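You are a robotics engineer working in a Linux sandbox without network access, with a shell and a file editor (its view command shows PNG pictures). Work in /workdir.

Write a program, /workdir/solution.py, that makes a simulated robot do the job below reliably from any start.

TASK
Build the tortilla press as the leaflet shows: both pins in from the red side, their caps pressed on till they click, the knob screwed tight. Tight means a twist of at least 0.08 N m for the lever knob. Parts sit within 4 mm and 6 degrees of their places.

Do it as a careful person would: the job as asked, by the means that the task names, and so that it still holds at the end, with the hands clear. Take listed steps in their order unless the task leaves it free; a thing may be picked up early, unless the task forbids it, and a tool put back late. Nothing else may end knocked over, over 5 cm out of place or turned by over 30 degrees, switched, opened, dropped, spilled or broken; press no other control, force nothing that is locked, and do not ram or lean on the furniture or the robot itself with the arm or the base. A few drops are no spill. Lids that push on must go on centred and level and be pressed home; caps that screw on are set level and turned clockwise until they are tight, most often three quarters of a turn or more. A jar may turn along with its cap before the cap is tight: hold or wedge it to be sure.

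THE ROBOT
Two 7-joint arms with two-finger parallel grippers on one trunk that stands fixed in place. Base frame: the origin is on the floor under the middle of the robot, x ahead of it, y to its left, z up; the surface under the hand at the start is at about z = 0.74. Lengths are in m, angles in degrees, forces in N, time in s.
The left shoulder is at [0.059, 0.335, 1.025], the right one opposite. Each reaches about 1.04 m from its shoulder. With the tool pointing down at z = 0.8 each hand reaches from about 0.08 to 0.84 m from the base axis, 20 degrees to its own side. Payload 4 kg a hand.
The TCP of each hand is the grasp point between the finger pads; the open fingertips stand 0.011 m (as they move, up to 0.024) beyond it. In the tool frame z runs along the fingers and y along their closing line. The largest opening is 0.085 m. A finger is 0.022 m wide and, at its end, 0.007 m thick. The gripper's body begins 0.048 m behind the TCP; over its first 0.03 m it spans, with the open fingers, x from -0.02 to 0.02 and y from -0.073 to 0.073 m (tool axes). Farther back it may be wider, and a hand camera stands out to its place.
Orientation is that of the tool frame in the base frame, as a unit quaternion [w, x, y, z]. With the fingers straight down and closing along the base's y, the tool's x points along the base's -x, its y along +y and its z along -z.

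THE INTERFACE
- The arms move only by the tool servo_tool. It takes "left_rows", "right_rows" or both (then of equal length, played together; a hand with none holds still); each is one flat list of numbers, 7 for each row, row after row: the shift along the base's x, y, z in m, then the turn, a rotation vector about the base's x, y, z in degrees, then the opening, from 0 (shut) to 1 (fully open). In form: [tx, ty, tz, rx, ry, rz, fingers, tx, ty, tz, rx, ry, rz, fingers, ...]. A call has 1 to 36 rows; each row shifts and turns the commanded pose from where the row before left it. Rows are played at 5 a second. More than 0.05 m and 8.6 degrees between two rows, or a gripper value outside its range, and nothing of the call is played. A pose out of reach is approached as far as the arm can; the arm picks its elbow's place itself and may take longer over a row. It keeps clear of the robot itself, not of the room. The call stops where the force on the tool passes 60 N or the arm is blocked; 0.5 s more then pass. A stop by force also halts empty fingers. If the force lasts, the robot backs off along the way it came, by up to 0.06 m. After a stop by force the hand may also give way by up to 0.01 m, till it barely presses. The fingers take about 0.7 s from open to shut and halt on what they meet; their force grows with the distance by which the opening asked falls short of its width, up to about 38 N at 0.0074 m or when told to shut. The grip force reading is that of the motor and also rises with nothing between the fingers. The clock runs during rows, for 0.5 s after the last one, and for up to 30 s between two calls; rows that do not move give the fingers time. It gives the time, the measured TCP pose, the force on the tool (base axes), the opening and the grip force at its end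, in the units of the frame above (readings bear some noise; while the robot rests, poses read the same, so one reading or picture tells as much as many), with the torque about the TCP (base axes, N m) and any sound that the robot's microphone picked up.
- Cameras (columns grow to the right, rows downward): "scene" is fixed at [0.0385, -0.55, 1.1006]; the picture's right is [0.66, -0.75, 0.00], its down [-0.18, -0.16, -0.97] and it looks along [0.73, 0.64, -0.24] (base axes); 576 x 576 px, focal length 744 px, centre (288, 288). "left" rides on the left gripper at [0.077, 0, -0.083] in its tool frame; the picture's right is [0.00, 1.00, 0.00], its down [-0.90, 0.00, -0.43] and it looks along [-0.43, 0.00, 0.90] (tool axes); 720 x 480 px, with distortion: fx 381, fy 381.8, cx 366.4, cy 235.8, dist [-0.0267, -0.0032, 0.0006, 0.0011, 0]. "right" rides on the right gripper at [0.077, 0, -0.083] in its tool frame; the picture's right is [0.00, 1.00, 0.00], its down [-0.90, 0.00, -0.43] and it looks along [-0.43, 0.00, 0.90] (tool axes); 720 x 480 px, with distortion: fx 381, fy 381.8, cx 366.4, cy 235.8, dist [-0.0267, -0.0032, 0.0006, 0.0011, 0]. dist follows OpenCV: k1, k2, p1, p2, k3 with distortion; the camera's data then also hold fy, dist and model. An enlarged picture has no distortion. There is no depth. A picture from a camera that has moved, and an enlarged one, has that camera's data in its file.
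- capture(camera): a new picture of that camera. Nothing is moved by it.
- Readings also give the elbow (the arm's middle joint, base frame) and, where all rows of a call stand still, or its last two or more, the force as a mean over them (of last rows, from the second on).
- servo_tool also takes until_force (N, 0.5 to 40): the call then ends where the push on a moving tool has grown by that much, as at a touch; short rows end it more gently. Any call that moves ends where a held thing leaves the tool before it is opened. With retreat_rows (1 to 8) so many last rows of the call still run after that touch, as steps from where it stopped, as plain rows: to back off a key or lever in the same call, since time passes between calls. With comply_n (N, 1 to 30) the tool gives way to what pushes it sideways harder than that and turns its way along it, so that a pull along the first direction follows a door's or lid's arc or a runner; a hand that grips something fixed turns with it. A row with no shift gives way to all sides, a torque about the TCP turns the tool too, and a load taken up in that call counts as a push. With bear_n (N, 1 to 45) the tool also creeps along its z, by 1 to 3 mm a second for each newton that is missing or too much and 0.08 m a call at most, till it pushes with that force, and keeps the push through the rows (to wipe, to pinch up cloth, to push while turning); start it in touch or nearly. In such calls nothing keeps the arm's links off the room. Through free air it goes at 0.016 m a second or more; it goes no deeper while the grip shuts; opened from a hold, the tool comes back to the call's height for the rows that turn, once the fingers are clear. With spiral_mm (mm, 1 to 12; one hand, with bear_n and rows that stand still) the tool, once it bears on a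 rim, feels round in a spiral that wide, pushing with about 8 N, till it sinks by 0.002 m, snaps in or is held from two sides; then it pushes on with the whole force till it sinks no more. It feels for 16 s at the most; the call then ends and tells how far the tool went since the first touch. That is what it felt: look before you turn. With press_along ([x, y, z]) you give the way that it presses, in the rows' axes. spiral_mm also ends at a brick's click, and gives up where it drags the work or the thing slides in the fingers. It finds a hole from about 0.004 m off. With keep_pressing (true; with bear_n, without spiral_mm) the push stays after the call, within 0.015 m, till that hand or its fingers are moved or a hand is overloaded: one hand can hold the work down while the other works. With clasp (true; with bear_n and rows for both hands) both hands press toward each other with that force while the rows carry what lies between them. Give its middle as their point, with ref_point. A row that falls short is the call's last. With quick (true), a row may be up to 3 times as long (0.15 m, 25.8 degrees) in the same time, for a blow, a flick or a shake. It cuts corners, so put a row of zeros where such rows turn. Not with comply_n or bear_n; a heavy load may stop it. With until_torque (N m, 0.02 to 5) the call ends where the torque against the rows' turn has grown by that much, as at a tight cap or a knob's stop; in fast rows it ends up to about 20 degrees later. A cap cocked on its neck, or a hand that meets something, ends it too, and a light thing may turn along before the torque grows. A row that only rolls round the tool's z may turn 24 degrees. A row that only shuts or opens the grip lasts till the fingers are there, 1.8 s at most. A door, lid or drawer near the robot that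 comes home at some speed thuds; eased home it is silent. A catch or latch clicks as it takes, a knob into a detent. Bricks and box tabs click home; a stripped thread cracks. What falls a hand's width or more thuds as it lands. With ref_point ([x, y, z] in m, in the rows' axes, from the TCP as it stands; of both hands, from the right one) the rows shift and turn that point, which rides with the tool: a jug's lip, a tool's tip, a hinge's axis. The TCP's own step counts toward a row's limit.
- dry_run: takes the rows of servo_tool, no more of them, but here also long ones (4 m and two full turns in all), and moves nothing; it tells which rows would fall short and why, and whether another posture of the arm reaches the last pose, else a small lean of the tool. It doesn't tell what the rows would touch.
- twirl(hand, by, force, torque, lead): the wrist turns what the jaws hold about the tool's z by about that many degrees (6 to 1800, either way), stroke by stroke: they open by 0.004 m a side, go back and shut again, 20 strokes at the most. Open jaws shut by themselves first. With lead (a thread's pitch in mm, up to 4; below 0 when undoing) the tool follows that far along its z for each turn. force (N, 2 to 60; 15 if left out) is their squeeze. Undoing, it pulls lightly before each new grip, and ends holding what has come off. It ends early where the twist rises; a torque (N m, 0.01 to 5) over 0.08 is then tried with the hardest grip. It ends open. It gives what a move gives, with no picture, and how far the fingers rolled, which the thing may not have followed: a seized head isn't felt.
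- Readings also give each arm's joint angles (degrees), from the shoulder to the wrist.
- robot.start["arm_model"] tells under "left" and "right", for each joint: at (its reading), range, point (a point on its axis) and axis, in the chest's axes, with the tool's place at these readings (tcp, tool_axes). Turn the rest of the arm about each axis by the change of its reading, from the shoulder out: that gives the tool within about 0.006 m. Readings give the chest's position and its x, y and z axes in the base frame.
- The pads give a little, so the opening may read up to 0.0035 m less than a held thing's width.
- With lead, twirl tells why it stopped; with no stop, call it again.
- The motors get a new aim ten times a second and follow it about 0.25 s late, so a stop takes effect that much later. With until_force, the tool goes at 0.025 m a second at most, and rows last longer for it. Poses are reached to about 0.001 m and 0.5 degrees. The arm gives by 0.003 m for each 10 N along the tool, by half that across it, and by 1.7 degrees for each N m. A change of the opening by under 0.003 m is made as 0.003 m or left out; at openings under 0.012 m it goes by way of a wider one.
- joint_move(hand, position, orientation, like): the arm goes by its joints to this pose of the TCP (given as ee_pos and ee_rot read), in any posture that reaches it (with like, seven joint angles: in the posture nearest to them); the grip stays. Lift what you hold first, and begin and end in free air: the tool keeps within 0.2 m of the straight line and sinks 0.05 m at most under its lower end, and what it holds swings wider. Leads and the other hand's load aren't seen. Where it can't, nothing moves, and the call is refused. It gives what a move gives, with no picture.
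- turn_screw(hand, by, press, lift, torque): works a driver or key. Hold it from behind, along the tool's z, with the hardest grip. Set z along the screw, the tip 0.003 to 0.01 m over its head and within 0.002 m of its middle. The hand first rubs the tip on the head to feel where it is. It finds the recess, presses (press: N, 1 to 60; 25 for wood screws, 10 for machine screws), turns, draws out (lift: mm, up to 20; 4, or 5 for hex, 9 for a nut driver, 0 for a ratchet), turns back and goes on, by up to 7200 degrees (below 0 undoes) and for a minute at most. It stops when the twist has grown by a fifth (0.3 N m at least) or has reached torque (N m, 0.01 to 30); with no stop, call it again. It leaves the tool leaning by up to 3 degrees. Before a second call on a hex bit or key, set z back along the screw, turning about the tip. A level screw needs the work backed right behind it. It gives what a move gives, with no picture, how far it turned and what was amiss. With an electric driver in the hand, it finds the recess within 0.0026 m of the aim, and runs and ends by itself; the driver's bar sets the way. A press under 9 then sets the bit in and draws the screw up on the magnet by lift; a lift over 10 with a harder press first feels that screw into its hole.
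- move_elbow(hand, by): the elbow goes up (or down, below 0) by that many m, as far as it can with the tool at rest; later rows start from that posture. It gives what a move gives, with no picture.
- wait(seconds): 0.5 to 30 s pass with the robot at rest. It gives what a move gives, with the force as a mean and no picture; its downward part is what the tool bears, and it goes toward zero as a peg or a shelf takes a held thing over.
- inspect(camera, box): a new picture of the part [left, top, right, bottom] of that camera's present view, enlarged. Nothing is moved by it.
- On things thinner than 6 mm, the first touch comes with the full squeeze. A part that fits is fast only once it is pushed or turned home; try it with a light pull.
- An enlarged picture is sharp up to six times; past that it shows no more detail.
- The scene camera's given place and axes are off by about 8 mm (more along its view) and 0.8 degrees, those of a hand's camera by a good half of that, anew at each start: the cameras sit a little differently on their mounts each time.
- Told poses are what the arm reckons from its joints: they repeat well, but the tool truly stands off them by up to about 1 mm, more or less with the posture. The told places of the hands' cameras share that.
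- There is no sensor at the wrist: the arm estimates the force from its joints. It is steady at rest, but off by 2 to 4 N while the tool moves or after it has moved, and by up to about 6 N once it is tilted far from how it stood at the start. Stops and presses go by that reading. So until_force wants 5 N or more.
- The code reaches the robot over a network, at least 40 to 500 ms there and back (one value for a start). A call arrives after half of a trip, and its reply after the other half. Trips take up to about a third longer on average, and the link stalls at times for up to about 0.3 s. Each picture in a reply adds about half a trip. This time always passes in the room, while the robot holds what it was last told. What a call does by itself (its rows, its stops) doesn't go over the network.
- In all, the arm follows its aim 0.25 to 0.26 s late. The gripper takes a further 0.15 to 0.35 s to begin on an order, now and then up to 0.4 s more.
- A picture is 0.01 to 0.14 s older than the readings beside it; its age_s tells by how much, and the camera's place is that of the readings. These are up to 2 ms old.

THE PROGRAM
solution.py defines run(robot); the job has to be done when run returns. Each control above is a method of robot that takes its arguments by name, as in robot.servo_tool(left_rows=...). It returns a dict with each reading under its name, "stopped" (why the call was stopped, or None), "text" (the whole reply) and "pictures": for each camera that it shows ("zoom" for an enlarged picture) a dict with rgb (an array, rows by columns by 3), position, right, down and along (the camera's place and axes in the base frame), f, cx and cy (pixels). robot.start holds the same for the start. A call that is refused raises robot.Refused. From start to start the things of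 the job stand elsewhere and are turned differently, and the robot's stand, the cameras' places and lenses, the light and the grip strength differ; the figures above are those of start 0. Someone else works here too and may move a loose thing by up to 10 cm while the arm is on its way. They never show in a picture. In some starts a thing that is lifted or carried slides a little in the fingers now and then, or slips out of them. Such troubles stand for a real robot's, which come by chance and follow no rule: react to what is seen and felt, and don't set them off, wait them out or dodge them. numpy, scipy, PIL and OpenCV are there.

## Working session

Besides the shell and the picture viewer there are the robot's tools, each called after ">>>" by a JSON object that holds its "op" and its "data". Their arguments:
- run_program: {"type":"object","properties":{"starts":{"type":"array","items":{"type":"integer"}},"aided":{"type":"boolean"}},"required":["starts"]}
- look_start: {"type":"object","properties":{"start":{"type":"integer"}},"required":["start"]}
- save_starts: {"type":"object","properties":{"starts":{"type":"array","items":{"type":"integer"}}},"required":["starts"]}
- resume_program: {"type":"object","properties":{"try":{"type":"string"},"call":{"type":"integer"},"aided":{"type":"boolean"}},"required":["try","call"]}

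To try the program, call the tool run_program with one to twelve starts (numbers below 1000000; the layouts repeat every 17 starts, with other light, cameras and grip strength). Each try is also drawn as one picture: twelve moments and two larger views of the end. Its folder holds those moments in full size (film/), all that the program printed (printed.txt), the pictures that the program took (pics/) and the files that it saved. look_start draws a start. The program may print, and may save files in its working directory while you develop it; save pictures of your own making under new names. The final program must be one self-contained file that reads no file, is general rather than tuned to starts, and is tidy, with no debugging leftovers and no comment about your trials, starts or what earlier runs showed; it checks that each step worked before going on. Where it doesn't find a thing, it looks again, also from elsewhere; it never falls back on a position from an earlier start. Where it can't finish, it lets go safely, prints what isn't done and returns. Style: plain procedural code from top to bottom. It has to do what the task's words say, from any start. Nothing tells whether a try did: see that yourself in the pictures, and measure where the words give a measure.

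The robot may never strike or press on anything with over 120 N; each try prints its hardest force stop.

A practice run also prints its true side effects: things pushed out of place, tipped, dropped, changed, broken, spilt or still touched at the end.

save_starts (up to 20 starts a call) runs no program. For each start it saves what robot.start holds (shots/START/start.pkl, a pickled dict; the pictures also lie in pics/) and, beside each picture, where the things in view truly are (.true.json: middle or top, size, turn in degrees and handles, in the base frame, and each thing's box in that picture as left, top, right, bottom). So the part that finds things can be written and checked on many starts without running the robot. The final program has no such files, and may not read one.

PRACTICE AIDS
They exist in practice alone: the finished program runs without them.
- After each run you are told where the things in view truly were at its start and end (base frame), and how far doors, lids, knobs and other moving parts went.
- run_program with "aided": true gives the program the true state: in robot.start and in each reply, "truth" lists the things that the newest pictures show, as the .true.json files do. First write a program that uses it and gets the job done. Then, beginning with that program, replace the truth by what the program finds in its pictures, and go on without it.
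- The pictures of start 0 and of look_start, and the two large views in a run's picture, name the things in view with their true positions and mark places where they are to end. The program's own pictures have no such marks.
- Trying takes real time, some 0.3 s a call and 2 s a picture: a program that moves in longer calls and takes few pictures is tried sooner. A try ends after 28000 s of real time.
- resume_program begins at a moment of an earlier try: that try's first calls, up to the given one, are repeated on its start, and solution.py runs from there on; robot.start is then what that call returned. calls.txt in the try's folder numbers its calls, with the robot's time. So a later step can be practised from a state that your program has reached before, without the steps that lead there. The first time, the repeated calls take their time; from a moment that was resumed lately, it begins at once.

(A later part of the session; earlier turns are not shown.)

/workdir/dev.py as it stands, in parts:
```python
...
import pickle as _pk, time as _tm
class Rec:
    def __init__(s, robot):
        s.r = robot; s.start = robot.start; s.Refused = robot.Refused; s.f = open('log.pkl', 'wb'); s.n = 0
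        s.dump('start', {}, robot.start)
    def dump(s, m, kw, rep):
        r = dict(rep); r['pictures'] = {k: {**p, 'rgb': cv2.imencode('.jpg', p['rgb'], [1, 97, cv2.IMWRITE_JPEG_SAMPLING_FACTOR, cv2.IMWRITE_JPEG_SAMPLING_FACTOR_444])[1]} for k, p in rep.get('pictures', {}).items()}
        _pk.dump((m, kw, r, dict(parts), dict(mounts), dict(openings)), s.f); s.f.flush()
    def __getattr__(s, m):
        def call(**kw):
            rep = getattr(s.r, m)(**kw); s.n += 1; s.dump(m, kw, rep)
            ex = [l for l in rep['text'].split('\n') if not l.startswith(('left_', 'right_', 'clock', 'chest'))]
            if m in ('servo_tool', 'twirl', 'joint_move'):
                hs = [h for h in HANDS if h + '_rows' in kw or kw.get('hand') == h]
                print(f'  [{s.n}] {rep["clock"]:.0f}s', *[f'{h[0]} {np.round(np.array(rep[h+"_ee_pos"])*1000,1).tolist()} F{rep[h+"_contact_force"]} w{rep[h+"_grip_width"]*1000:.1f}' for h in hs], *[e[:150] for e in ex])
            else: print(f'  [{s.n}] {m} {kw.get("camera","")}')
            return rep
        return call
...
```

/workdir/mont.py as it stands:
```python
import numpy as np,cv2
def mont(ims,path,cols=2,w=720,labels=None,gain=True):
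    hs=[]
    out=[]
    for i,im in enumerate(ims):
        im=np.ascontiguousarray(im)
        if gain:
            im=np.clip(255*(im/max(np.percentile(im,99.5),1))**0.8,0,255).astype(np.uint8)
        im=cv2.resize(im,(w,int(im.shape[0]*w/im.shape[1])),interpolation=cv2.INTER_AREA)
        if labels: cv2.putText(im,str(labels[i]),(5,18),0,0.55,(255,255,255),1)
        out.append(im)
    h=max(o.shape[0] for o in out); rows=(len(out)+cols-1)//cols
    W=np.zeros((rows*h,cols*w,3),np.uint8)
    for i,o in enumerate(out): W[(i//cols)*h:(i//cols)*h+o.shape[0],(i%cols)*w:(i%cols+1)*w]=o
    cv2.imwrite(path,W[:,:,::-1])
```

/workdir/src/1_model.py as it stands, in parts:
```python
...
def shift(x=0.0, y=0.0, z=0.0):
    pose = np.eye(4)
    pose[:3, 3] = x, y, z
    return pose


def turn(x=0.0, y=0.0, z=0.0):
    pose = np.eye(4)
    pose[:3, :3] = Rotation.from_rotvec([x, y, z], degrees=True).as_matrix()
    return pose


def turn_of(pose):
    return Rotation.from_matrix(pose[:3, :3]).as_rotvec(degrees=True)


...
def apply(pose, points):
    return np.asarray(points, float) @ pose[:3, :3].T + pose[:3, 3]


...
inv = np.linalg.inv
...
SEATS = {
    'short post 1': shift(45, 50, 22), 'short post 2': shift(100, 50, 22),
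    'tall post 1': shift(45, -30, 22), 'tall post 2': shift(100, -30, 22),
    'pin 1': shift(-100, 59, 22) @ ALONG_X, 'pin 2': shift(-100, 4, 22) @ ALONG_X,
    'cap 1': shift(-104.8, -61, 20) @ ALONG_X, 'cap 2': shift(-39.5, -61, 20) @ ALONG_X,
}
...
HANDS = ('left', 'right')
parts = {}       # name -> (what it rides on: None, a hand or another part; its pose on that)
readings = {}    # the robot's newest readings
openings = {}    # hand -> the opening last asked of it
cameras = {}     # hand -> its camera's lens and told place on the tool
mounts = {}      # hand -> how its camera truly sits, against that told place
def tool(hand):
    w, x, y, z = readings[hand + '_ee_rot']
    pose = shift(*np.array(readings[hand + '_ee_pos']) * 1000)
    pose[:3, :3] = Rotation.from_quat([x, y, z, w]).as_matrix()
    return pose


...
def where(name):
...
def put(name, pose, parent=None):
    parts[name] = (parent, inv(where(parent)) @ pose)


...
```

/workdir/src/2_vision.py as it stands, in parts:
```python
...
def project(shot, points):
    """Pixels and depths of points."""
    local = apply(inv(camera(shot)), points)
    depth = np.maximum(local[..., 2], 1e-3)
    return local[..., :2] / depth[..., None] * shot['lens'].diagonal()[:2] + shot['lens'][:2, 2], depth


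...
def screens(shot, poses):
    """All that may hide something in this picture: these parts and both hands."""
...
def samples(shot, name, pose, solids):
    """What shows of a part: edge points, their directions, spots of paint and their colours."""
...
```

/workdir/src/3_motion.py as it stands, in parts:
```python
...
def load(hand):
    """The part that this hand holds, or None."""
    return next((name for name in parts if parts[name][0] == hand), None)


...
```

>>> {"op": "run_program", "data": {"starts": [0,2,3,4,5,6,7,8], "aided": true}}

```text
start 0: the program ran to its end; ended at 43 s after 17 calls; force stops 0; side effects: none; picture: runs/011_start0/film.png
truly, at the start (base frame, m): press base middle [0.712, 0.07, 0.761], turned -89.0 degrees; short press post middle [0.785, -0.129, 0.785], turned -89.0 degrees; short press post middle [0.73, -0.13, 0.785], turned -89.0 degrees; tall press post middle [0.786, -0.209, 0.8], turned -89.0 degrees; tall press post middle [0.731, -0.21, 0.8], turned -89.0 degrees; press plate middle [0.724, 0.327, 0.772], turned -89.0 degrees; press lever middle [0.59, 0.28, 0.766], turned -89.0 degrees; hinge pin middle [0.615, -0.122, 0.77], turned -89.0 degrees; hinge pin middle [0.616, -0.177, 0.77], turned -89.0 degrees; pin cap middle [0.656, -0.242, 0.768], turned -89.0 degrees; pin cap middle [0.591, -0.242, 0.768], turned -89.0 degrees; lever knob middle [0.584, -0.047, 0.766], turned -89.0 degrees; parts holder middle [0.686, -0.18, 0.76], turned -89.0 degrees; press kit board middle [0.682, 0.07, 0.744], turned -89.0 degrees
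truly, at the end (base frame, m): press base middle [0.712, 0.07, 0.761], turned -89.0 degrees; short press post middle [0.785, -0.129, 0.785], turned -89.0 degrees; short press post middle [0.73, -0.13, 0.785], turned -89.0 degrees; tall press post middle [0.786, -0.209, 0.8], turned -89.0 degrees; tall press post middle [0.731, -0.21, 0.8], turned -89.0 degrees; press plate middle [0.724, 0.327, 0.772], turned -89.0 degrees; press lever middle [0.59, 0.28, 0.766], turned -89.0 degrees; hinge pin middle [0.615, -0.122, 0.77], turned -89.0 degrees; hinge pin middle [0.616, -0.177, 0.77], turned -89.0 degrees; pin cap middle [0.656, -0.242, 0.768], turned -89.0 degrees; pin cap middle [0.591, -0.242, 0.768], turned -89.0 degrees; lever knob middle [0.584, -0.047, 0.766], turned -89.0 degrees; parts holder middle [0.686, -0.18, 0.76], turned -89.0 degrees; press kit board middle [0.682, 0.07, 0.744], turned -89.0 degrees; press leaflet middle [0.948, 0.025, 0.873], turned -89.0 degrees
  [1] 6s l [626.6, 218.9, 981.9] F[3.3, 0.7, -1.8] w85.1 r [627.5, -160.3, 980.7] F[-1.5, -0.5, -0.4] w85.1 left joints allow a turn about the tool's z of: [230.0, -210.0] right joints allow a turn about the tool's z of: [200.0, -240.0]
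  [2] capture left
  [3] capture right
  [4] 10s r [419.4, -499.1, 1000.6] F[-0.2, 0.8, 0.0] w85.1 right joints allow a turn about the tool's z of: [240.0, -110.0]
  [5] 15s l [526.7, 50.7, 861.6] F[2.9, 0.7, 0.2] w85.1 left joints allow a turn about the tool's z of: [110.0, -210.0]
  [6] capture left
  [7] 20s l [712.3, 180.5, 932.1] F[1.8, 0.9, -0.6] w85.1 left joints allow a turn about the tool's z of: [250.0, -110.0]
  [8] capture left
  [9] 24s l [647.3, 229.8, 849.5] F[1.6, 0.8, 2.1] w85.1 left joints allow a turn about the tool's z of: [200.0, -140.0]
  [10] capture left
  [11] 29s l [419.4, 500.2, 999.8] F[1.4, 1.0, -4.0] w85.1 left joints allow a turn about the tool's z of: [310.0, -60.0]
  [12] 34s r [527.2, 50.5, 860.6] F[-1.0, 0.3, 0.4] w85.1 right joints allow a turn about the tool's z of: [220.0, -160.0]
  [13] capture right
  [14] 39s r [712.2, -80.6, 932.3] F[-1.4, 0.5, 0.5] w85.1 right joints allow a turn about the tool's z of: [280.0, -110.0]
  [15] capture right
  [16] 42s r [646.6, -128.7, 849.1] F[0.2, 0.6, 0.4] w85.1 right joints allow a turn about the tool's z of: [330.0, -130.0]
  [17] capture right

start 2: the program ran to its end; ended at 45 s after 17 calls; force stops 0; side effects: none; picture: runs/011_start2/film.png
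truly, at the start (base frame, m): press base middle [0.71, 0.07, 0.761], turned -90.0 degrees; short press post middle [0.78, -0.13, 0.785], turned -90.0 degrees; short press post middle [0.725, -0.13, 0.785], turned -90.0 degrees; tall press post middle [0.78, -0.21, 0.8], turned -90.0 degrees; tall press post middle [0.725, -0.21, 0.8], turned -90.0 degrees; press plate middle [0.725, 0.326, 0.772], turned -90.0 degrees; press lever middle [0.59, 0.282, 0.766], turned -90.0 degrees; hinge pin middle [0.61, -0.121, 0.77], turned -90.0 degrees; hinge pin middle [0.61, -0.176, 0.77], turned -90.0 degrees; pin cap middle [0.649, -0.241, 0.768], turned -90.0 degrees; pin cap middle [0.584, -0.241, 0.768], turned -90.0 degrees; lever knob middle [0.58, -0.045, 0.766], turned -90.0 degrees; press kit board middle [0.68, 0.07, 0.744], turned -90.0 degrees; parts holder middle [0.68, -0.18, 0.76], turned -90.0 degrees
truly, at the end (base frame, m): press base middle [0.71, 0.07, 0.761], turned -90.0 degrees; short press post middle [0.78, -0.13, 0.785], turned -90.0 degrees; short press post middle [0.725, -0.13, 0.785], turned -90.0 degrees; tall press post middle [0.78, -0.21, 0.8], turned -90.0 degrees; tall press post middle [0.725, -0.21, 0.8], turned -90.0 degrees; press plate middle [0.725, 0.326, 0.772], turned -90.0 degrees; press lever middle [0.59, 0.282, 0.766], turned -90.0 degrees; hinge pin middle [0.61, -0.121, 0.77], turned -90.0 degrees; hinge pin middle [0.61, -0.176, 0.77], turned -90.0 degrees; pin cap middle [0.649, -0.241, 0.768], turned -90.0 degrees; pin cap middle [0.584, -0.241, 0.768], turned -90.0 degrees; lever knob middle [0.58, -0.045, 0.766], turned -90.0 degrees; parts holder middle [0.68, -0.18, 0.76], turned -90.0 degrees; press kit board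 middle [0.68, 0.07, 0.744], turned -90.0 degrees; press leaflet middle [0.957, -0.031, 0.873], turned -97.0 degrees
  [1] 6s l [627.1, 219.9, 982.1] F[3.5, 0.9, 0.8] w85.3 r [626.8, -161.1, 980.3] F[0.9, -1.6, 1.2] w85.3 left joints allow a turn about the tool's z of: [230.0, -210.0] right joints allow a turn about the tool's z of: [200.0, -240.0]
  [2] capture left
  [3] capture right
  [4] 11s r [419.9, -499.9, 1000.7] F[0.9, -1.2, 3.2] w85.3 right joints allow a turn about the tool's z of: [240.0, -110.0]
  [5] 16s l [526.6, 50.1, 862.4] F[2.5, 2.2, -1.7] w85.3 left joints allow a turn about the tool's z of: [110.0, -210.0]
  [6] capture left
  [7] 22s l [710.6, 180.8, 934.0] F[-1.0, 1.4, -0.7] w85.3 left joints allow a turn about the tool's z of: [250.0, -110.0]
  [8] capture left
  [9] 25s l [647.1, 229.7, 850.2] F[0.3, 3.4, 0.6] w85.3 left joints allow a turn about the tool's z of: [200.0, -140.0]
  [10] capture left
  [11] 30s l [420.7, 500.1, 1000.0] F[0.6, 1.8, -1.9] w85.3 left joints allow a turn about the tool's z of: [290.0, -60.0]
  [12] 36s r [527.4, 49.3, 862.2] F[1.9, -0.9, 4.3] w85.3 right joints allow a turn about the tool's z of: [220.0, -160.0]
  [13] capture right
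  [14] 41s r [712.2, -79.6, 932.3] F[0.5, -1.1, 1.4] w85.3 right joints allow a turn about the tool's z of: [280.0, -110.0]
  [15] capture right
  [16] 45s r [647.1, -128.8, 849.2] F[0.4, -1.5, 1.9] w85.3 right joints allow a turn about the tool's z of: [330.0, -130.0]
  [17] capture right

start 3: the program ran to its end; ended at 41 s after 17 calls; force stops 0; side effects: none; picture: runs/011_start3/film.png
truly, at the start (base frame, m): press base middle [0.708, 0.062, 0.761], turned -90.0 degrees; short press post middle [0.779, -0.138, 0.785], turned -90.0 degrees; short press post middle [0.724, -0.138, 0.785], turned -90.0 degrees; tall press post middle [0.779, -0.218, 0.8], turned -90.0 degrees; tall press post middle [0.724, -0.218, 0.8], turned -90.0 degrees; press plate middle [0.723, 0.318, 0.772], turned -90.0 degrees; press lever middle [0.588, 0.273, 0.766], turned -90.0 degrees; hinge pin middle [0.609, -0.129, 0.77], turned -90.0 degrees; hinge pin middle [0.609, -0.184, 0.77], turned -90.0 degrees; pin cap middle [0.648, -0.249, 0.768], turned -90.0 degrees; pin cap middle [0.583, -0.249, 0.768], turned -90.0 degrees; lever knob middle [0.578, -0.054, 0.766], turned -90.0 degrees; press kit board middle [0.678, 0.062, 0.744], turned -90.0 degrees; parts holder middle [0.679, -0.188, 0.76], turned -90.0 degrees
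truly, at the end (base frame, m): press base middle [0.708, 0.062, 0.761], turned -90.0 degrees; short press post middle [0.779, -0.138, 0.785], turned -90.0 degrees; short press post middle [0.724, -0.138, 0.785], turned -90.0 degrees; tall press post middle [0.779, -0.218, 0.8], turned -90.0 degrees; tall press post middle [0.724, -0.218, 0.8], turned -90.0 degrees; press plate middle [0.723, 0.318, 0.772], turned -90.0 degrees; press lever middle [0.588, 0.273, 0.766], turned -90.0 degrees; hinge pin middle [0.609, -0.129, 0.77], turned -90.0 degrees; hinge pin middle [0.609, -0.184, 0.77], turned -90.0 degrees; pin cap middle [0.648, -0.249, 0.768], turned -90.0 degrees; pin cap middle [0.583, -0.249, 0.768], turned -90.0 degrees; lever knob middle [0.578, -0.054, 0.766], turned -90.0 degrees; parts holder middle [0.679, -0.188, 0.76], turned -90.0 degrees; press kit board middle [0.678, 0.062, 0.744], turned -90.0 degrees; press leaflet middle [0.944, 0.019, 0.873], turned -94.0 degrees
  [1] 6s l [627.4, 220.1, 981.5] F[-0.6, 1.3, 1.7] w85.1 r [628.2, -158.7, 980.8] F[-1.1, -1.6, -0.4] w85.1 left joints allow a turn about the tool's z of: [230.0, -210.0] right joints allow a turn about the tool's z of: [200.0, -240.0]
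  [2] capture left
  [3] capture right
  [4] 10s r [419.9, -500.0, 999.5] F[1.5, 0.1, -0.1] w85.1 right joints allow a turn about the tool's z of: [230.0, -110.0]
  [5] 15s l [526.6, 50.4, 862.0] F[-2.5, -0.1, 1.8] w85.1 left joints allow a turn about the tool's z of: [120.0, -210.0]
  [6] capture left
  [7] 20s l [711.5, 180.0, 933.3] F[-1.8, -0.4, 0.6] w85.1 left joints allow a turn about the tool's z of: [250.0, -110.0]
  [8] capture left
  [9] 23s l [646.4, 229.1, 849.4] F[-3.1, 1.2, 2.3] w85.1 left joints allow a turn about the tool's z of: [200.0, -140.0]
  [10] capture left
  [11] 28s l [420.0, 500.0, 999.7] F[0.3, -1.4, 0.8] w85.1 left joints allow a turn about the tool's z of: [290.0, -60.0]
  [12] 33s r [528.2, 49.6, 862.4] F[1.4, -3.1, 0.2] w85.1 right joints allow a turn about the tool's z of: [220.0, -160.0]
  [13] capture right
  [14] 38s r [711.5, -80.1, 931.5] F[0.0, 0.3, -0.9] w85.1 right joints allow a turn about the tool's z of: [280.0, -110.0]
  [15] capture right
  [16] 41s r [646.1, -128.5, 850.0] F[1.0, -2.6, 0.6] w85.1 right joints allow a turn about the tool's z of: [330.0, -130.0]
  [17] capture right

start 4: the program ran to its end; ended at 44 s after 17 calls; force stops 0; side effects: none; picture: runs/011_start4/film.png
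truly, at the start (base frame, m): press base middle [0.71, 0.07, 0.761], turned -90.0 degrees; short press post middle [0.78, -0.13, 0.785], turned -90.0 degrees; short press post middle [0.725, -0.13, 0.785], turned -90.0 degrees; tall press post middle [0.78, -0.21, 0.8], turned -90.0 degrees; tall press post middle [0.725, -0.21, 0.8], turned -90.0 degrees; press plate middle [0.725, 0.326, 0.772], turned -90.0 degrees; press lever middle [0.59, 0.282, 0.766], turned -90.0 degrees; hinge pin middle [0.61, -0.121, 0.77], turned -90.0 degrees; hinge pin middle [0.61, -0.176, 0.77], turned -90.0 degrees; pin cap middle [0.649, -0.241, 0.768], turned -90.0 degrees; pin cap middle [0.584, -0.241, 0.768], turned -90.0 degrees; lever knob middle [0.58, -0.045, 0.766], turned -90.0 degrees; parts holder middle [0.68, -0.18, 0.76], turned -90.0 degrees; press kit board middle [0.68, 0.07, 0.744], turned -90.0 degrees
truly, at the end (base frame, m): press base middle [0.71, 0.07, 0.761], turned -90.0 degrees; short press post middle [0.78, -0.13, 0.785], turned -90.0 degrees; short press post middle [0.725, -0.13, 0.785], turned -90.0 degrees; tall press post middle [0.78, -0.21, 0.8], turned -90.0 degrees; tall press post middle [0.725, -0.21, 0.8], turned -90.0 degrees; press plate middle [0.725, 0.326, 0.772], turned -90.0 degrees; press lever middle [0.59, 0.282, 0.766], turned -90.0 degrees; hinge pin middle [0.61, -0.121, 0.77], turned -90.0 degrees; hinge pin middle [0.61, -0.176, 0.77], turned -90.0 degrees; pin cap middle [0.649, -0.241, 0.768], turned -90.0 degrees; pin cap middle [0.584, -0.241, 0.768], turned -90.0 degrees; lever knob middle [0.58, -0.045, 0.766], turned -90.0 degrees; parts holder middle [0.68, -0.18, 0.76], turned -90.0 degrees; press kit board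 middle [0.68, 0.07, 0.744], turned -90.0 degrees; press leaflet middle [0.947, 0.172, 0.873], turned -95.0 degrees
  [1] 6s l [627.6, 219.8, 982.9] F[-0.8, -1.6, -1.3] w85.2 r [629.5, -159.5, 980.7] F[-1.9, -2.1, -1.4] w85.2 left joints allow a turn about the tool's z of: [230.0, -210.0] right joints allow a turn about the tool's z of: [200.0, -240.0]
  [2] capture left
  [3] capture right
  [4] 10s r [419.3, -500.3, 1000.4] F[0.5, -2.0, -0.1] w85.2 right joints allow a turn about the tool's z of: [230.0, -110.0]
  [5] 15s l [525.8, 50.5, 862.2] F[2.2, -0.1, -1.0] w85.2 left joints allow a turn about the tool's z of: [120.0, -210.0]
  [6] capture left
  [7] 21s l [711.9, 179.3, 933.3] F[-0.1, -0.5, -0.9] w85.2 left joints allow a turn about the tool's z of: [250.0, -110.0]
  [8] capture left
  [9] 24s l [646.2, 230.1, 850.5] F[2.0, -0.4, 1.3] w85.2 left joints allow a turn about the tool's z of: [200.0, -140.0]
  [10] capture left
  [11] 29s l [419.8, 499.9, 1000.2] F[0.6, -1.0, -2.0] w85.2 left joints allow a turn about the tool's z of: [290.0, -50.0]
  [12] 35s r [528.3, 49.9, 862.7] F[-0.5, -0.9, -0.5] w85.2 right joints allow a turn about the tool's z of: [220.0, -160.0]
  [13] capture right
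  [14] 40s r [712.3, -80.3, 931.8] F[-0.6, 0.4, 2.3] w85.2 right joints allow a turn about the tool's z of: [280.0, -110.0]
  [15] capture right
  [16] 43s r [646.7, -127.7, 850.2] F[-2.3, -0.3, 2.2] w85.2 right joints allow a turn about the tool's z of: [330.0, -130.0]
  [17] capture right

start 5: the program ran to its end; ended at 47 s after 17 calls; force stops 0; side effects: none; picture: runs/011_start5/film.png
truly, at the start (base frame, m): press base middle [0.712, 0.034, 0.761], turned -90.0 degrees; short press post middle [0.782, -0.166, 0.785], turned -90.0 degrees; short press post middle [0.727, -0.166, 0.785], turned -90.0 degrees; tall press post middle [0.782, -0.246, 0.8], turned -90.0 degrees; tall press post middle [0.727, -0.246, 0.8], turned -90.0 degrees; press plate middle [0.727, 0.291, 0.772], turned -90.0 degrees; press lever middle [0.592, 0.246, 0.766], turned -90.0 degrees; hinge pin middle [0.613, -0.157, 0.77], turned -90.0 degrees; hinge pin middle [0.613, -0.212, 0.77], turned -90.0 degrees; pin cap middle [0.651, -0.277, 0.768], turned -90.0 degrees; pin cap middle [0.586, -0.277, 0.768], turned -90.0 degrees; lever knob middle [0.582, -0.081, 0.766], turned -90.0 degrees; parts holder middle [0.682, -0.216, 0.76], turned -90.0 degrees; press kit board middle [0.682, 0.034, 0.744], turned -90.0 degrees
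truly, at the end (base frame, m): press base middle [0.712, 0.034, 0.761], turned -90.0 degrees; short press post middle [0.782, -0.166, 0.785], turned -90.0 degrees; short press post middle [0.727, -0.166, 0.785], turned -90.0 degrees; tall press post middle [0.782, -0.246, 0.8], turned -90.0 degrees; tall press post middle [0.727, -0.246, 0.8], turned -90.0 degrees; press plate middle [0.727, 0.291, 0.772], turned -90.0 degrees; press lever middle [0.592, 0.246, 0.766], turned -90.0 degrees; hinge pin middle [0.613, -0.157, 0.77], turned -90.0 degrees; hinge pin middle [0.613, -0.212, 0.77], turned -90.0 degrees; pin cap middle [0.651, -0.277, 0.768], turned -90.0 degrees; pin cap middle [0.586, -0.277, 0.768], turned -90.0 degrees; lever knob middle [0.582, -0.081, 0.766], turned -90.0 degrees; parts holder middle [0.682, -0.216, 0.76], turned -90.0 degrees; press kit board middle [0.682, 0.034, 0.744], turned -90.0 degrees; press leaflet middle [0.944, 0.158, 0.873], turned -85.0 degrees
  [1] 7s l [626.8, 220.4, 982.0] F[-1.1, -1.4, 0.9] w85.2 r [627.0, -159.7, 981.0] F[-0.1, 1.8, 0.5] w85.2 left joints allow a turn about the tool's z of: [230.0, -210.0] right joints allow a turn about the tool's z of: [200.0, -240.0]
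  [2] capture left
  [3] capture right
  [4] 11s r [420.3, -500.2, 999.4] F[-0.1, 1.8, 0.5] w85.2 right joints allow a turn about the tool's z of: [230.0, -110.0]
  [5] 17s l [525.1, 48.9, 863.9] F[-1.2, -0.7, 1.4] w85.2 left joints allow a turn about the tool's z of: [120.0, -210.0]
  [6] capture left
  [7] 23s l [712.5, 180.3, 932.2] F[1.4, 2.8, -0.7] w85.2 left joints allow a turn about the tool's z of: [250.0, -110.0]
  [8] capture left
  [9] 26s l [646.4, 230.1, 849.6] F[0.8, 0.9, 0.2] w85.2 left joints allow a turn about the tool's z of: [200.0, -140.0]
  [10] capture left
  [11] 31s l [419.4, 499.6, 1000.5] F[-0.5, -1.5, 1.3] w85.2 left joints allow a turn about the tool's z of: [290.0, -60.0]
  [12] 38s r [527.0, 49.8, 861.2] F[0.2, 2.3, -1.4] w85.2 right joints allow a turn about the tool's z of: [220.0, -160.0]
  [13] capture right
  [14] 43s r [712.1, -79.9, 932.2] F[2.1, 0.4, 0.6] w85.2 right joints allow a turn about the tool's z of: [280.0, -110.0]
  [15] capture right
  [16] 46s r [646.6, -128.1, 848.6] F[0.2, 0.9, -0.4] w85.2 right joints allow a turn about the tool's z of: [330.0, -130.0]
  [17] capture right

start 6: the program ran to its end; ended at 41 s after 17 calls; force stops 0; side effects: none; picture: runs/011_start6/film.png
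truly, at the start (base frame, m): press base middle [0.71, 0.07, 0.761], turned -90.0 degrees; short press post middle [0.78, -0.13, 0.785], turned -90.0 degrees; short press post middle [0.725, -0.13, 0.785], turned -90.0 degrees; tall press post middle [0.78, -0.21, 0.8], turned -90.0 degrees; tall press post middle [0.725, -0.21, 0.8], turned -90.0 degrees; press plate middle [0.725, 0.326, 0.772], turned -90.0 degrees; press lever middle [0.59, 0.282, 0.766], turned -90.0 degrees; hinge pin middle [0.61, -0.121, 0.77], turned -90.0 degrees; hinge pin middle [0.61, -0.176, 0.77], turned -90.0 degrees; pin cap middle [0.649, -0.241, 0.768], turned -90.0 degrees; pin cap middle [0.584, -0.241, 0.768], turned -90.0 degrees; lever knob middle [0.58, -0.045, 0.766], turned -90.0 degrees; parts holder middle [0.68, -0.18, 0.76], turned -90.0 degrees; press kit board middle [0.68, 0.07, 0.744], turned -90.0 degrees
truly, at the end (base frame, m): press base middle [0.71, 0.07, 0.761], turned -90.0 degrees; short press post middle [0.78, -0.13, 0.785], turned -90.0 degrees; short press post middle [0.725, -0.13, 0.785], turned -90.0 degrees; tall press post middle [0.78, -0.21, 0.8], turned -90.0 degrees; tall press post middle [0.725, -0.21, 0.8], turned -90.0 degrees; press plate middle [0.725, 0.326, 0.772], turned -90.0 degrees; press lever middle [0.59, 0.282, 0.766], turned -90.0 degrees; hinge pin middle [0.61, -0.121, 0.77], turned -90.0 degrees; hinge pin middle [0.61, -0.176, 0.77], turned -90.0 degrees; pin cap middle [0.649, -0.241, 0.768], turned -90.0 degrees; pin cap middle [0.584, -0.241, 0.768], turned -90.0 degrees; lever knob middle [0.58, -0.045, 0.766], turned -90.0 degrees; parts holder middle [0.68, -0.18, 0.76], turned -90.0 degrees; press kit board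 middle [0.68, 0.07, 0.744], turned -90.0 degrees; press leaflet middle [0.955, 0.001, 0.873], turned -96.0 degrees
  [1] 6s l [627.2, 218.0, 982.3] F[-0.4, 0.7, 0.0] w85.1 r [629.3, -160.8, 981.0] F[-0.8, 0.4, -0.1] w85.1 left joints allow a turn about the tool's z of: [230.0, -210.0] right joints allow a turn about the tool's z of: [200.0, -240.0]
  [2] capture left
  [3] capture right
  [4] 10s r [418.9, -500.4, 999.4] F[-1.8, 0.8, 1.6] w85.1 right joints allow a turn about the tool's z of: [240.0, -110.0]
  [5] 14s l [526.3, 49.7, 861.9] F[-1.1, 2.0, 1.6] w85.1 left joints allow a turn about the tool's z of: [110.0, -210.0]
  [6] capture left
  [7] 20s l [711.3, 179.9, 933.9] F[-0.5, 4.2, 1.4] w85.1 left joints allow a turn about the tool's z of: [250.0, -110.0]
  [8] capture left
  [9] 22s l [645.0, 229.6, 848.8] F[0.4, 4.5, 2.8] w85.1 left joints allow a turn about the tool's z of: [200.0, -140.0]
  [10] capture left
  [11] 27s l [419.2, 499.8, 1000.5] F[-0.7, 0.2, 1.2] w85.1 left joints allow a turn about the tool's z of: [290.0, -50.0]
  [12] 33s r [528.2, 48.8, 862.7] F[-1.0, 2.2, 0.6] w85.1 right joints allow a turn about the tool's z of: [220.0, -160.0]
  [13] capture right
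  [14] 38s r [713.5, -80.1, 931.8] F[-0.6, -1.0, 0.5] w85.1 right joints allow a turn about the tool's z of: [280.0, -110.0]
  [15] capture right
  [16] 41s r [648.3, -128.5, 849.7] F[-0.2, 1.6, 1.4] w85.1 right joints allow a turn about the tool's z of: [330.0, -130.0]
  [17] capture right

start 7: the program ran to its end; ended at 46 s after 17 calls; force stops 0; side effects: none; picture: runs/011_start7/film.png
truly, at the start (base frame, m): press base middle [0.71, 0.07, 0.761], turned -90.0 degrees; short press post middle [0.78, -0.13, 0.785], turned -90.0 degrees; short press post middle [0.725, -0.13, 0.785], turned -90.0 degrees; tall press post middle [0.78, -0.21, 0.8], turned -90.0 degrees; tall press post middle [0.725, -0.21, 0.8], turned -90.0 degrees; press plate middle [0.725, 0.326, 0.772], turned -90.0 degrees; press lever middle [0.59, 0.282, 0.766], turned -90.0 degrees; hinge pin middle [0.61, -0.121, 0.77], turned -90.0 degrees; hinge pin middle [0.61, -0.176, 0.77], turned -90.0 degrees; pin cap middle [0.649, -0.241, 0.768], turned -90.0 degrees; pin cap middle [0.584, -0.241, 0.768], turned -90.0 degrees; lever knob middle [0.58, -0.045, 0.766], turned -90.0 degrees; parts holder middle [0.68, -0.18, 0.76], turned -90.0 degrees; press kit board middle [0.68, 0.07, 0.744], turned -90.0 degrees
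truly, at the end (base frame, m): press base middle [0.71, 0.07, 0.761], turned -90.0 degrees; short press post middle [0.78, -0.13, 0.785], turned -90.0 degrees; short press post middle [0.725, -0.13, 0.785], turned -90.0 degrees; tall press post middle [0.78, -0.21, 0.8], turned -90.0 degrees; tall press post middle [0.725, -0.21, 0.8], turned -90.0 degrees; press plate middle [0.725, 0.326, 0.772], turned -90.0 degrees; press lever middle [0.59, 0.282, 0.766], turned -90.0 degrees; hinge pin middle [0.61, -0.121, 0.77], turned -90.0 degrees; hinge pin middle [0.61, -0.176, 0.77], turned -90.0 degrees; pin cap middle [0.649, -0.241, 0.768], turned -90.0 degrees; pin cap middle [0.584, -0.241, 0.768], turned -90.0 degrees; lever knob middle [0.58, -0.045, 0.766], turned -90.0 degrees; parts holder middle [0.68, -0.18, 0.76], turned -90.0 degrees; press kit board middle [0.68, 0.07, 0.744], turned -90.0 degrees; press leaflet middle [0.961, 0.162, 0.873], turned -88.0 degrees
  [1] 6s l [626.9, 220.0, 981.3] F[-0.9, 0.5, 0.3] w85.3 r [627.8, -160.8, 980.7] F[-0.5, 0.0, 0.1] w85.3 left joints allow a turn about the tool's z of: [230.0, -210.0] right joints allow a turn about the tool's z of: [200.0, -240.0]
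  [2] capture left
  [3] capture right
  [4] 11s r [420.0, -500.8, 1000.4] F[-1.5, 0.9, -0.4] w85.3 right joints allow a turn about the tool's z of: [230.0, -110.0]
  [5] 16s l [526.6, 49.2, 862.4] F[0.1, 2.1, 0.9] w85.3 left joints allow a turn about the tool's z of: [110.0, -210.0]
  [6] capture left
  [7] 22s l [711.5, 179.8, 932.9] F[-0.5, 0.0, 1.0] w85.3 left joints allow a turn about the tool's z of: [250.0, -110.0]
  [8] capture left
  [9] 25s l [646.1, 229.5, 850.0] F[-0.3, 1.1, 3.3] w85.3 left joints allow a turn about the tool's z of: [200.0, -140.0]
  [10] capture left
  [11] 30s l [419.8, 499.9, 1000.5] F[-0.2, -0.5, 0.2] w85.3 left joints allow a turn about the tool's z of: [290.0, -60.0]
  [12] 36s r [527.2, 49.3, 861.8] F[0.1, -0.6, -2.0] w85.3 right joints allow a turn about the tool's z of: [220.0, -160.0]
  [13] capture right
  [14] 42s r [713.6, -79.4, 931.5] F[-0.2, 0.5, 1.8] w85.3 right joints allow a turn about the tool's z of: [280.0, -110.0]
  [15] capture right
  [16] 45s r [648.2, -128.2, 848.5] F[-2.1, -0.8, 0.4] w85.3 right joints allow a turn about the tool's z of: [330.0, -130.0]
  [17] capture right

start 8: the program ran to its end; ended at 42 s after 17 calls; force stops 0; side effects: none; picture: runs/011_start8/film.png
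truly, at the start (base frame, m): press base middle [0.711, 0.047, 0.761], turned -90.0 degrees; short press post middle [0.781, -0.153, 0.785], turned -90.0 degrees; short press post middle [0.726, -0.153, 0.785], turned -90.0 degrees; tall press post middle [0.782, -0.233, 0.8], turned -90.0 degrees; tall press post middle [0.727, -0.233, 0.8], turned -90.0 degrees; press plate middle [0.726, 0.304, 0.772], turned -90.0 degrees; press lever middle [0.591, 0.259, 0.766], turned -90.0 degrees; hinge pin middle [0.612, -0.144, 0.77], turned -90.0 degrees; hinge pin middle [0.612, -0.199, 0.77], turned -90.0 degrees; pin cap middle [0.651, -0.264, 0.768], turned -90.0 degrees; pin cap middle [0.586, -0.264, 0.768], turned -90.0 degrees; lever knob middle [0.581, -0.068, 0.766], turned -90.0 degrees; parts holder middle [0.682, -0.203, 0.76], turned -90.0 degrees; press kit board middle [0.681, 0.047, 0.744], turned -90.0 degrees
truly, at the end (base frame, m): press base middle [0.711, 0.047, 0.761], turned -90.0 degrees; short press post middle [0.781, -0.153, 0.785], turned -90.0 degrees; short press post middle [0.726, -0.153, 0.785], turned -90.0 degrees; tall press post middle [0.782, -0.233, 0.8], turned -90.0 degrees; tall press post middle [0.727, -0.233, 0.8], turned -90.0 degrees; press plate middle [0.726, 0.304, 0.772], turned -90.0 degrees; press lever middle [0.591, 0.259, 0.766], turned -90.0 degrees; hinge pin middle [0.612, -0.144, 0.77], turned -90.0 degrees; hinge pin middle [0.612, -0.199, 0.77], turned -90.0 degrees; pin cap middle [0.651, -0.264, 0.768], turned -90.0 degrees; pin cap middle [0.586, -0.264, 0.768], turned -90.0 degrees; lever knob middle [0.581, -0.068, 0.766], turned -90.0 degrees; parts holder middle [0.682, -0.203, 0.76], turned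 -90.0 degrees; press kit board middle [0.681, 0.047, 0.744], turned -90.0 degrees; press leaflet middle [0.962, 0.03, 0.873], turned -80.0 degrees
  [1] 6s l [625.6, 220.1, 981.6] F[-0.3, -1.2, 0.7] w85.2 r [626.5, -159.9, 980.3] F[1.0, -1.2, 2.0] w85.2 left joints allow a turn about the tool's z of: [230.0, -210.0] right joints allow a turn about the tool's z of: [200.0, -240.0]
  [2] capture left
  [3] capture right
  [4] 10s r [419.9, -500.8, 1000.4] F[-1.6, 1.3, 1.8] w85.2 right joints allow a turn about the tool's z of: [240.0, -110.0]
  [5] 14s l [525.7, 50.9, 860.6] F[-1.5, -1.5, -2.0] w85.2 left joints allow a turn about the tool's z of: [110.0, -210.0]
  [6] capture left
  [7] 20s l [711.3, 182.3, 932.6] F[-0.3, -1.9, 1.3] w85.2 left joints allow a turn about the tool's z of: [250.0, -110.0]
  [8] capture left
  [9] 22s l [645.9, 230.6, 847.5] F[-0.2, -2.0, 2.6] w85.2 left joints allow a turn about the tool's z of: [200.0, -140.0]
  [10] capture left
  [11] 27s l [420.4, 500.3, 1000.1] F[-1.4, -1.5, -0.4] w85.2 left joints allow a turn about the tool's z of: [290.0, -60.0]
  [12] 34s r [527.8, 50.5, 860.7] F[-0.9, -1.5, 3.2] w85.2 right joints allow a turn about the tool's z of: [180.0, -80.0]
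  [13] capture right
  [14] 39s r [711.7, -80.5, 931.5] F[-2.7, -0.3, 2.1] w85.2 right joints allow a turn about the tool's z of: [100.0, -250.0]
  [15] capture right
  [16] 42s r [646.8, -128.0, 847.8] F[-1.3, -1.3, 0.8] w85.2 right joints allow a turn about the tool's z of: [140.0, -210.0]
  [17] capture right
```

```bash
cd /workdir && python - <<'E'
s=open('dev.py').read()
s=s.replace("class Rec:","_logf = open('dev.txt', 'w')\ndef dlog(*a): print(*a, file=_logf, flush=True)\nclass Rec:")
s=s.replace("                print(f'  [","                dlog(f'  [").replace("else: print(f'  [","else: dlog(f'  [")
s=s.replace("('left_', 'right_', 'clock', 'chest')","('left_', 'right_', 'clock', 'chest', 'left joints', 'right joints')")
open('dev.py','w').write(s)
E
cat > devlib.py <<'E'
import pickle,glob,time,json,sys
for _f in sorted(glob.glob('/workdir/src/[0-9]_*.py')): exec(compile(open(_f).read(),_f,'exec'))
from mont import mont
_prepare=prepare
def prepare(pic,hand):
    s=_prepare(pic,hand); s['rgb']=undist(pic); return s
def undist(p):
    if p.get('dist') is None: return p['rgb']
    K=np.array([[p['f'],0,p['cx']-.5],[0,p['fy'],p['cy']-.5],[0,0,1]]); return cv2.undistort(p['rgb'],K,np.array(p['dist'],float))
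def rlog(run):
    d=glob.glob(f'/workdir/runs/{run}*')[0]; out=[]
    with open(d+'/log.pkl','rb') as f:
        while True:
            try: out.append(pickle.load(f))
            except EOFError: return out
def dec(p): return {**p,'rgb':cv2.imdecode(p['rgb'],1)}
def shot_of(e,cam=None):
    m,kw,r=e[:3]; readings.update({k:v for k,v in r.items() if k!='pictures'}); cam=cam or kw['camera']
    return prepare(dec(r['pictures']['zoom' if m=='inspect' else cam]),cam)
def state(e):
    parts.clear(); parts.update(e[3]); mounts.update(e[4]); openings.update(e[5]); readings.update({k:v for k,v in e[2].items() if k!='pictures'})
def init_cams(L):
    for hand in HANDS:
        s=shot_of(L[0],hand); mounts[hand]=np.eye(4)
        cameras[hand]={'hand':hand,'lens':s['lens'],'size':s['size'],'jitter':np.eye(4),'told':inv(tool(hand))@s['told']}
def draw(s,names=None,hands=False):
    im=s['rgb']; im=np.clip(255*(im/np.percentile(im,99.5))**.8,0,255).astype(np.uint8)
    sol=screens(s,{n:where(n) for n in parts})
    for n in names or parts:
        P,D,sp,c=samples(s,n,where(n),sol)
        for u in project(s,P)[0]:
            if abs(u).max()<3000: cv2.circle(im,(int(round(u[0])),int(round(u[1]))),1,(0,0,255),-1)
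    if hands:
        for h,(T,f) in s['hands'].items():
            for c in f['corners']:
                u,z=project(s,apply(T,c))
                if z.min()>10: cv2.polylines(im,[cv2.convexHull(u.astype(np.int32))],True,(0,255,0),1)
    return im
def pp(T): return np.round(T[:3,3],1).tolist()+np.round(turn_of(T),1).tolist()
def nominal(x=710,y=70,a=0):
    parts.clear(); B=shift(x,y,774)@turn(z=a); put('base',B); put('holder',B@shift(-30,-250,-26))
    for n,T in SEATS.items(): parts[n]=('holder',T)
    put('plate',B@shift(15,240,-26)); put('lever',B@shift(-120,211.7,-26)); put('knob',B@shift(-130,-115,-26))
E
cat > t1.py <<'E'
from devlib import *
ims=[]
for st in (0,2,3,4,5,6,7,8):
    L=rlog(f'011_start{st}'); init_cams(L)
    P=[e for e in L if e[0]=='capture']
    ims+= [shot_of(P[1])['rgb']]
print([k for k in P[0][2].keys()], [k for k in L[1][2].keys()])
L=rlog('011_start0');ims+=[shot_of(e)['rgb'] for e in L if e[0]=='capture'][:4]
mont(ims,'pics/m0.png',cols=3,w=560,gain=False)
E
python t1.py
```

```text
['stopped', 'text', 'taken', 'truth', 'pictures'] ['stopped', 'text', 'clock', 'left_ee_pos', 'left_ee_rot', 'left_contact_force', 'left_ft_torque', 'left_grip_width', 'left_grip_force', 'left_joint angles', 'left_elbow', 'right_ee_pos', 'right_ee_rot', 'right_contact_force', 'right_ft_torque', 'right_grip_width', 'right_grip_force', 'right_joint angles', 'right_elbow', "left joints allow a turn about the tool's z of", "right joints allow a turn about the tool's z of", 'chest position', 'chest axes', 'truth', 'pictures']
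```

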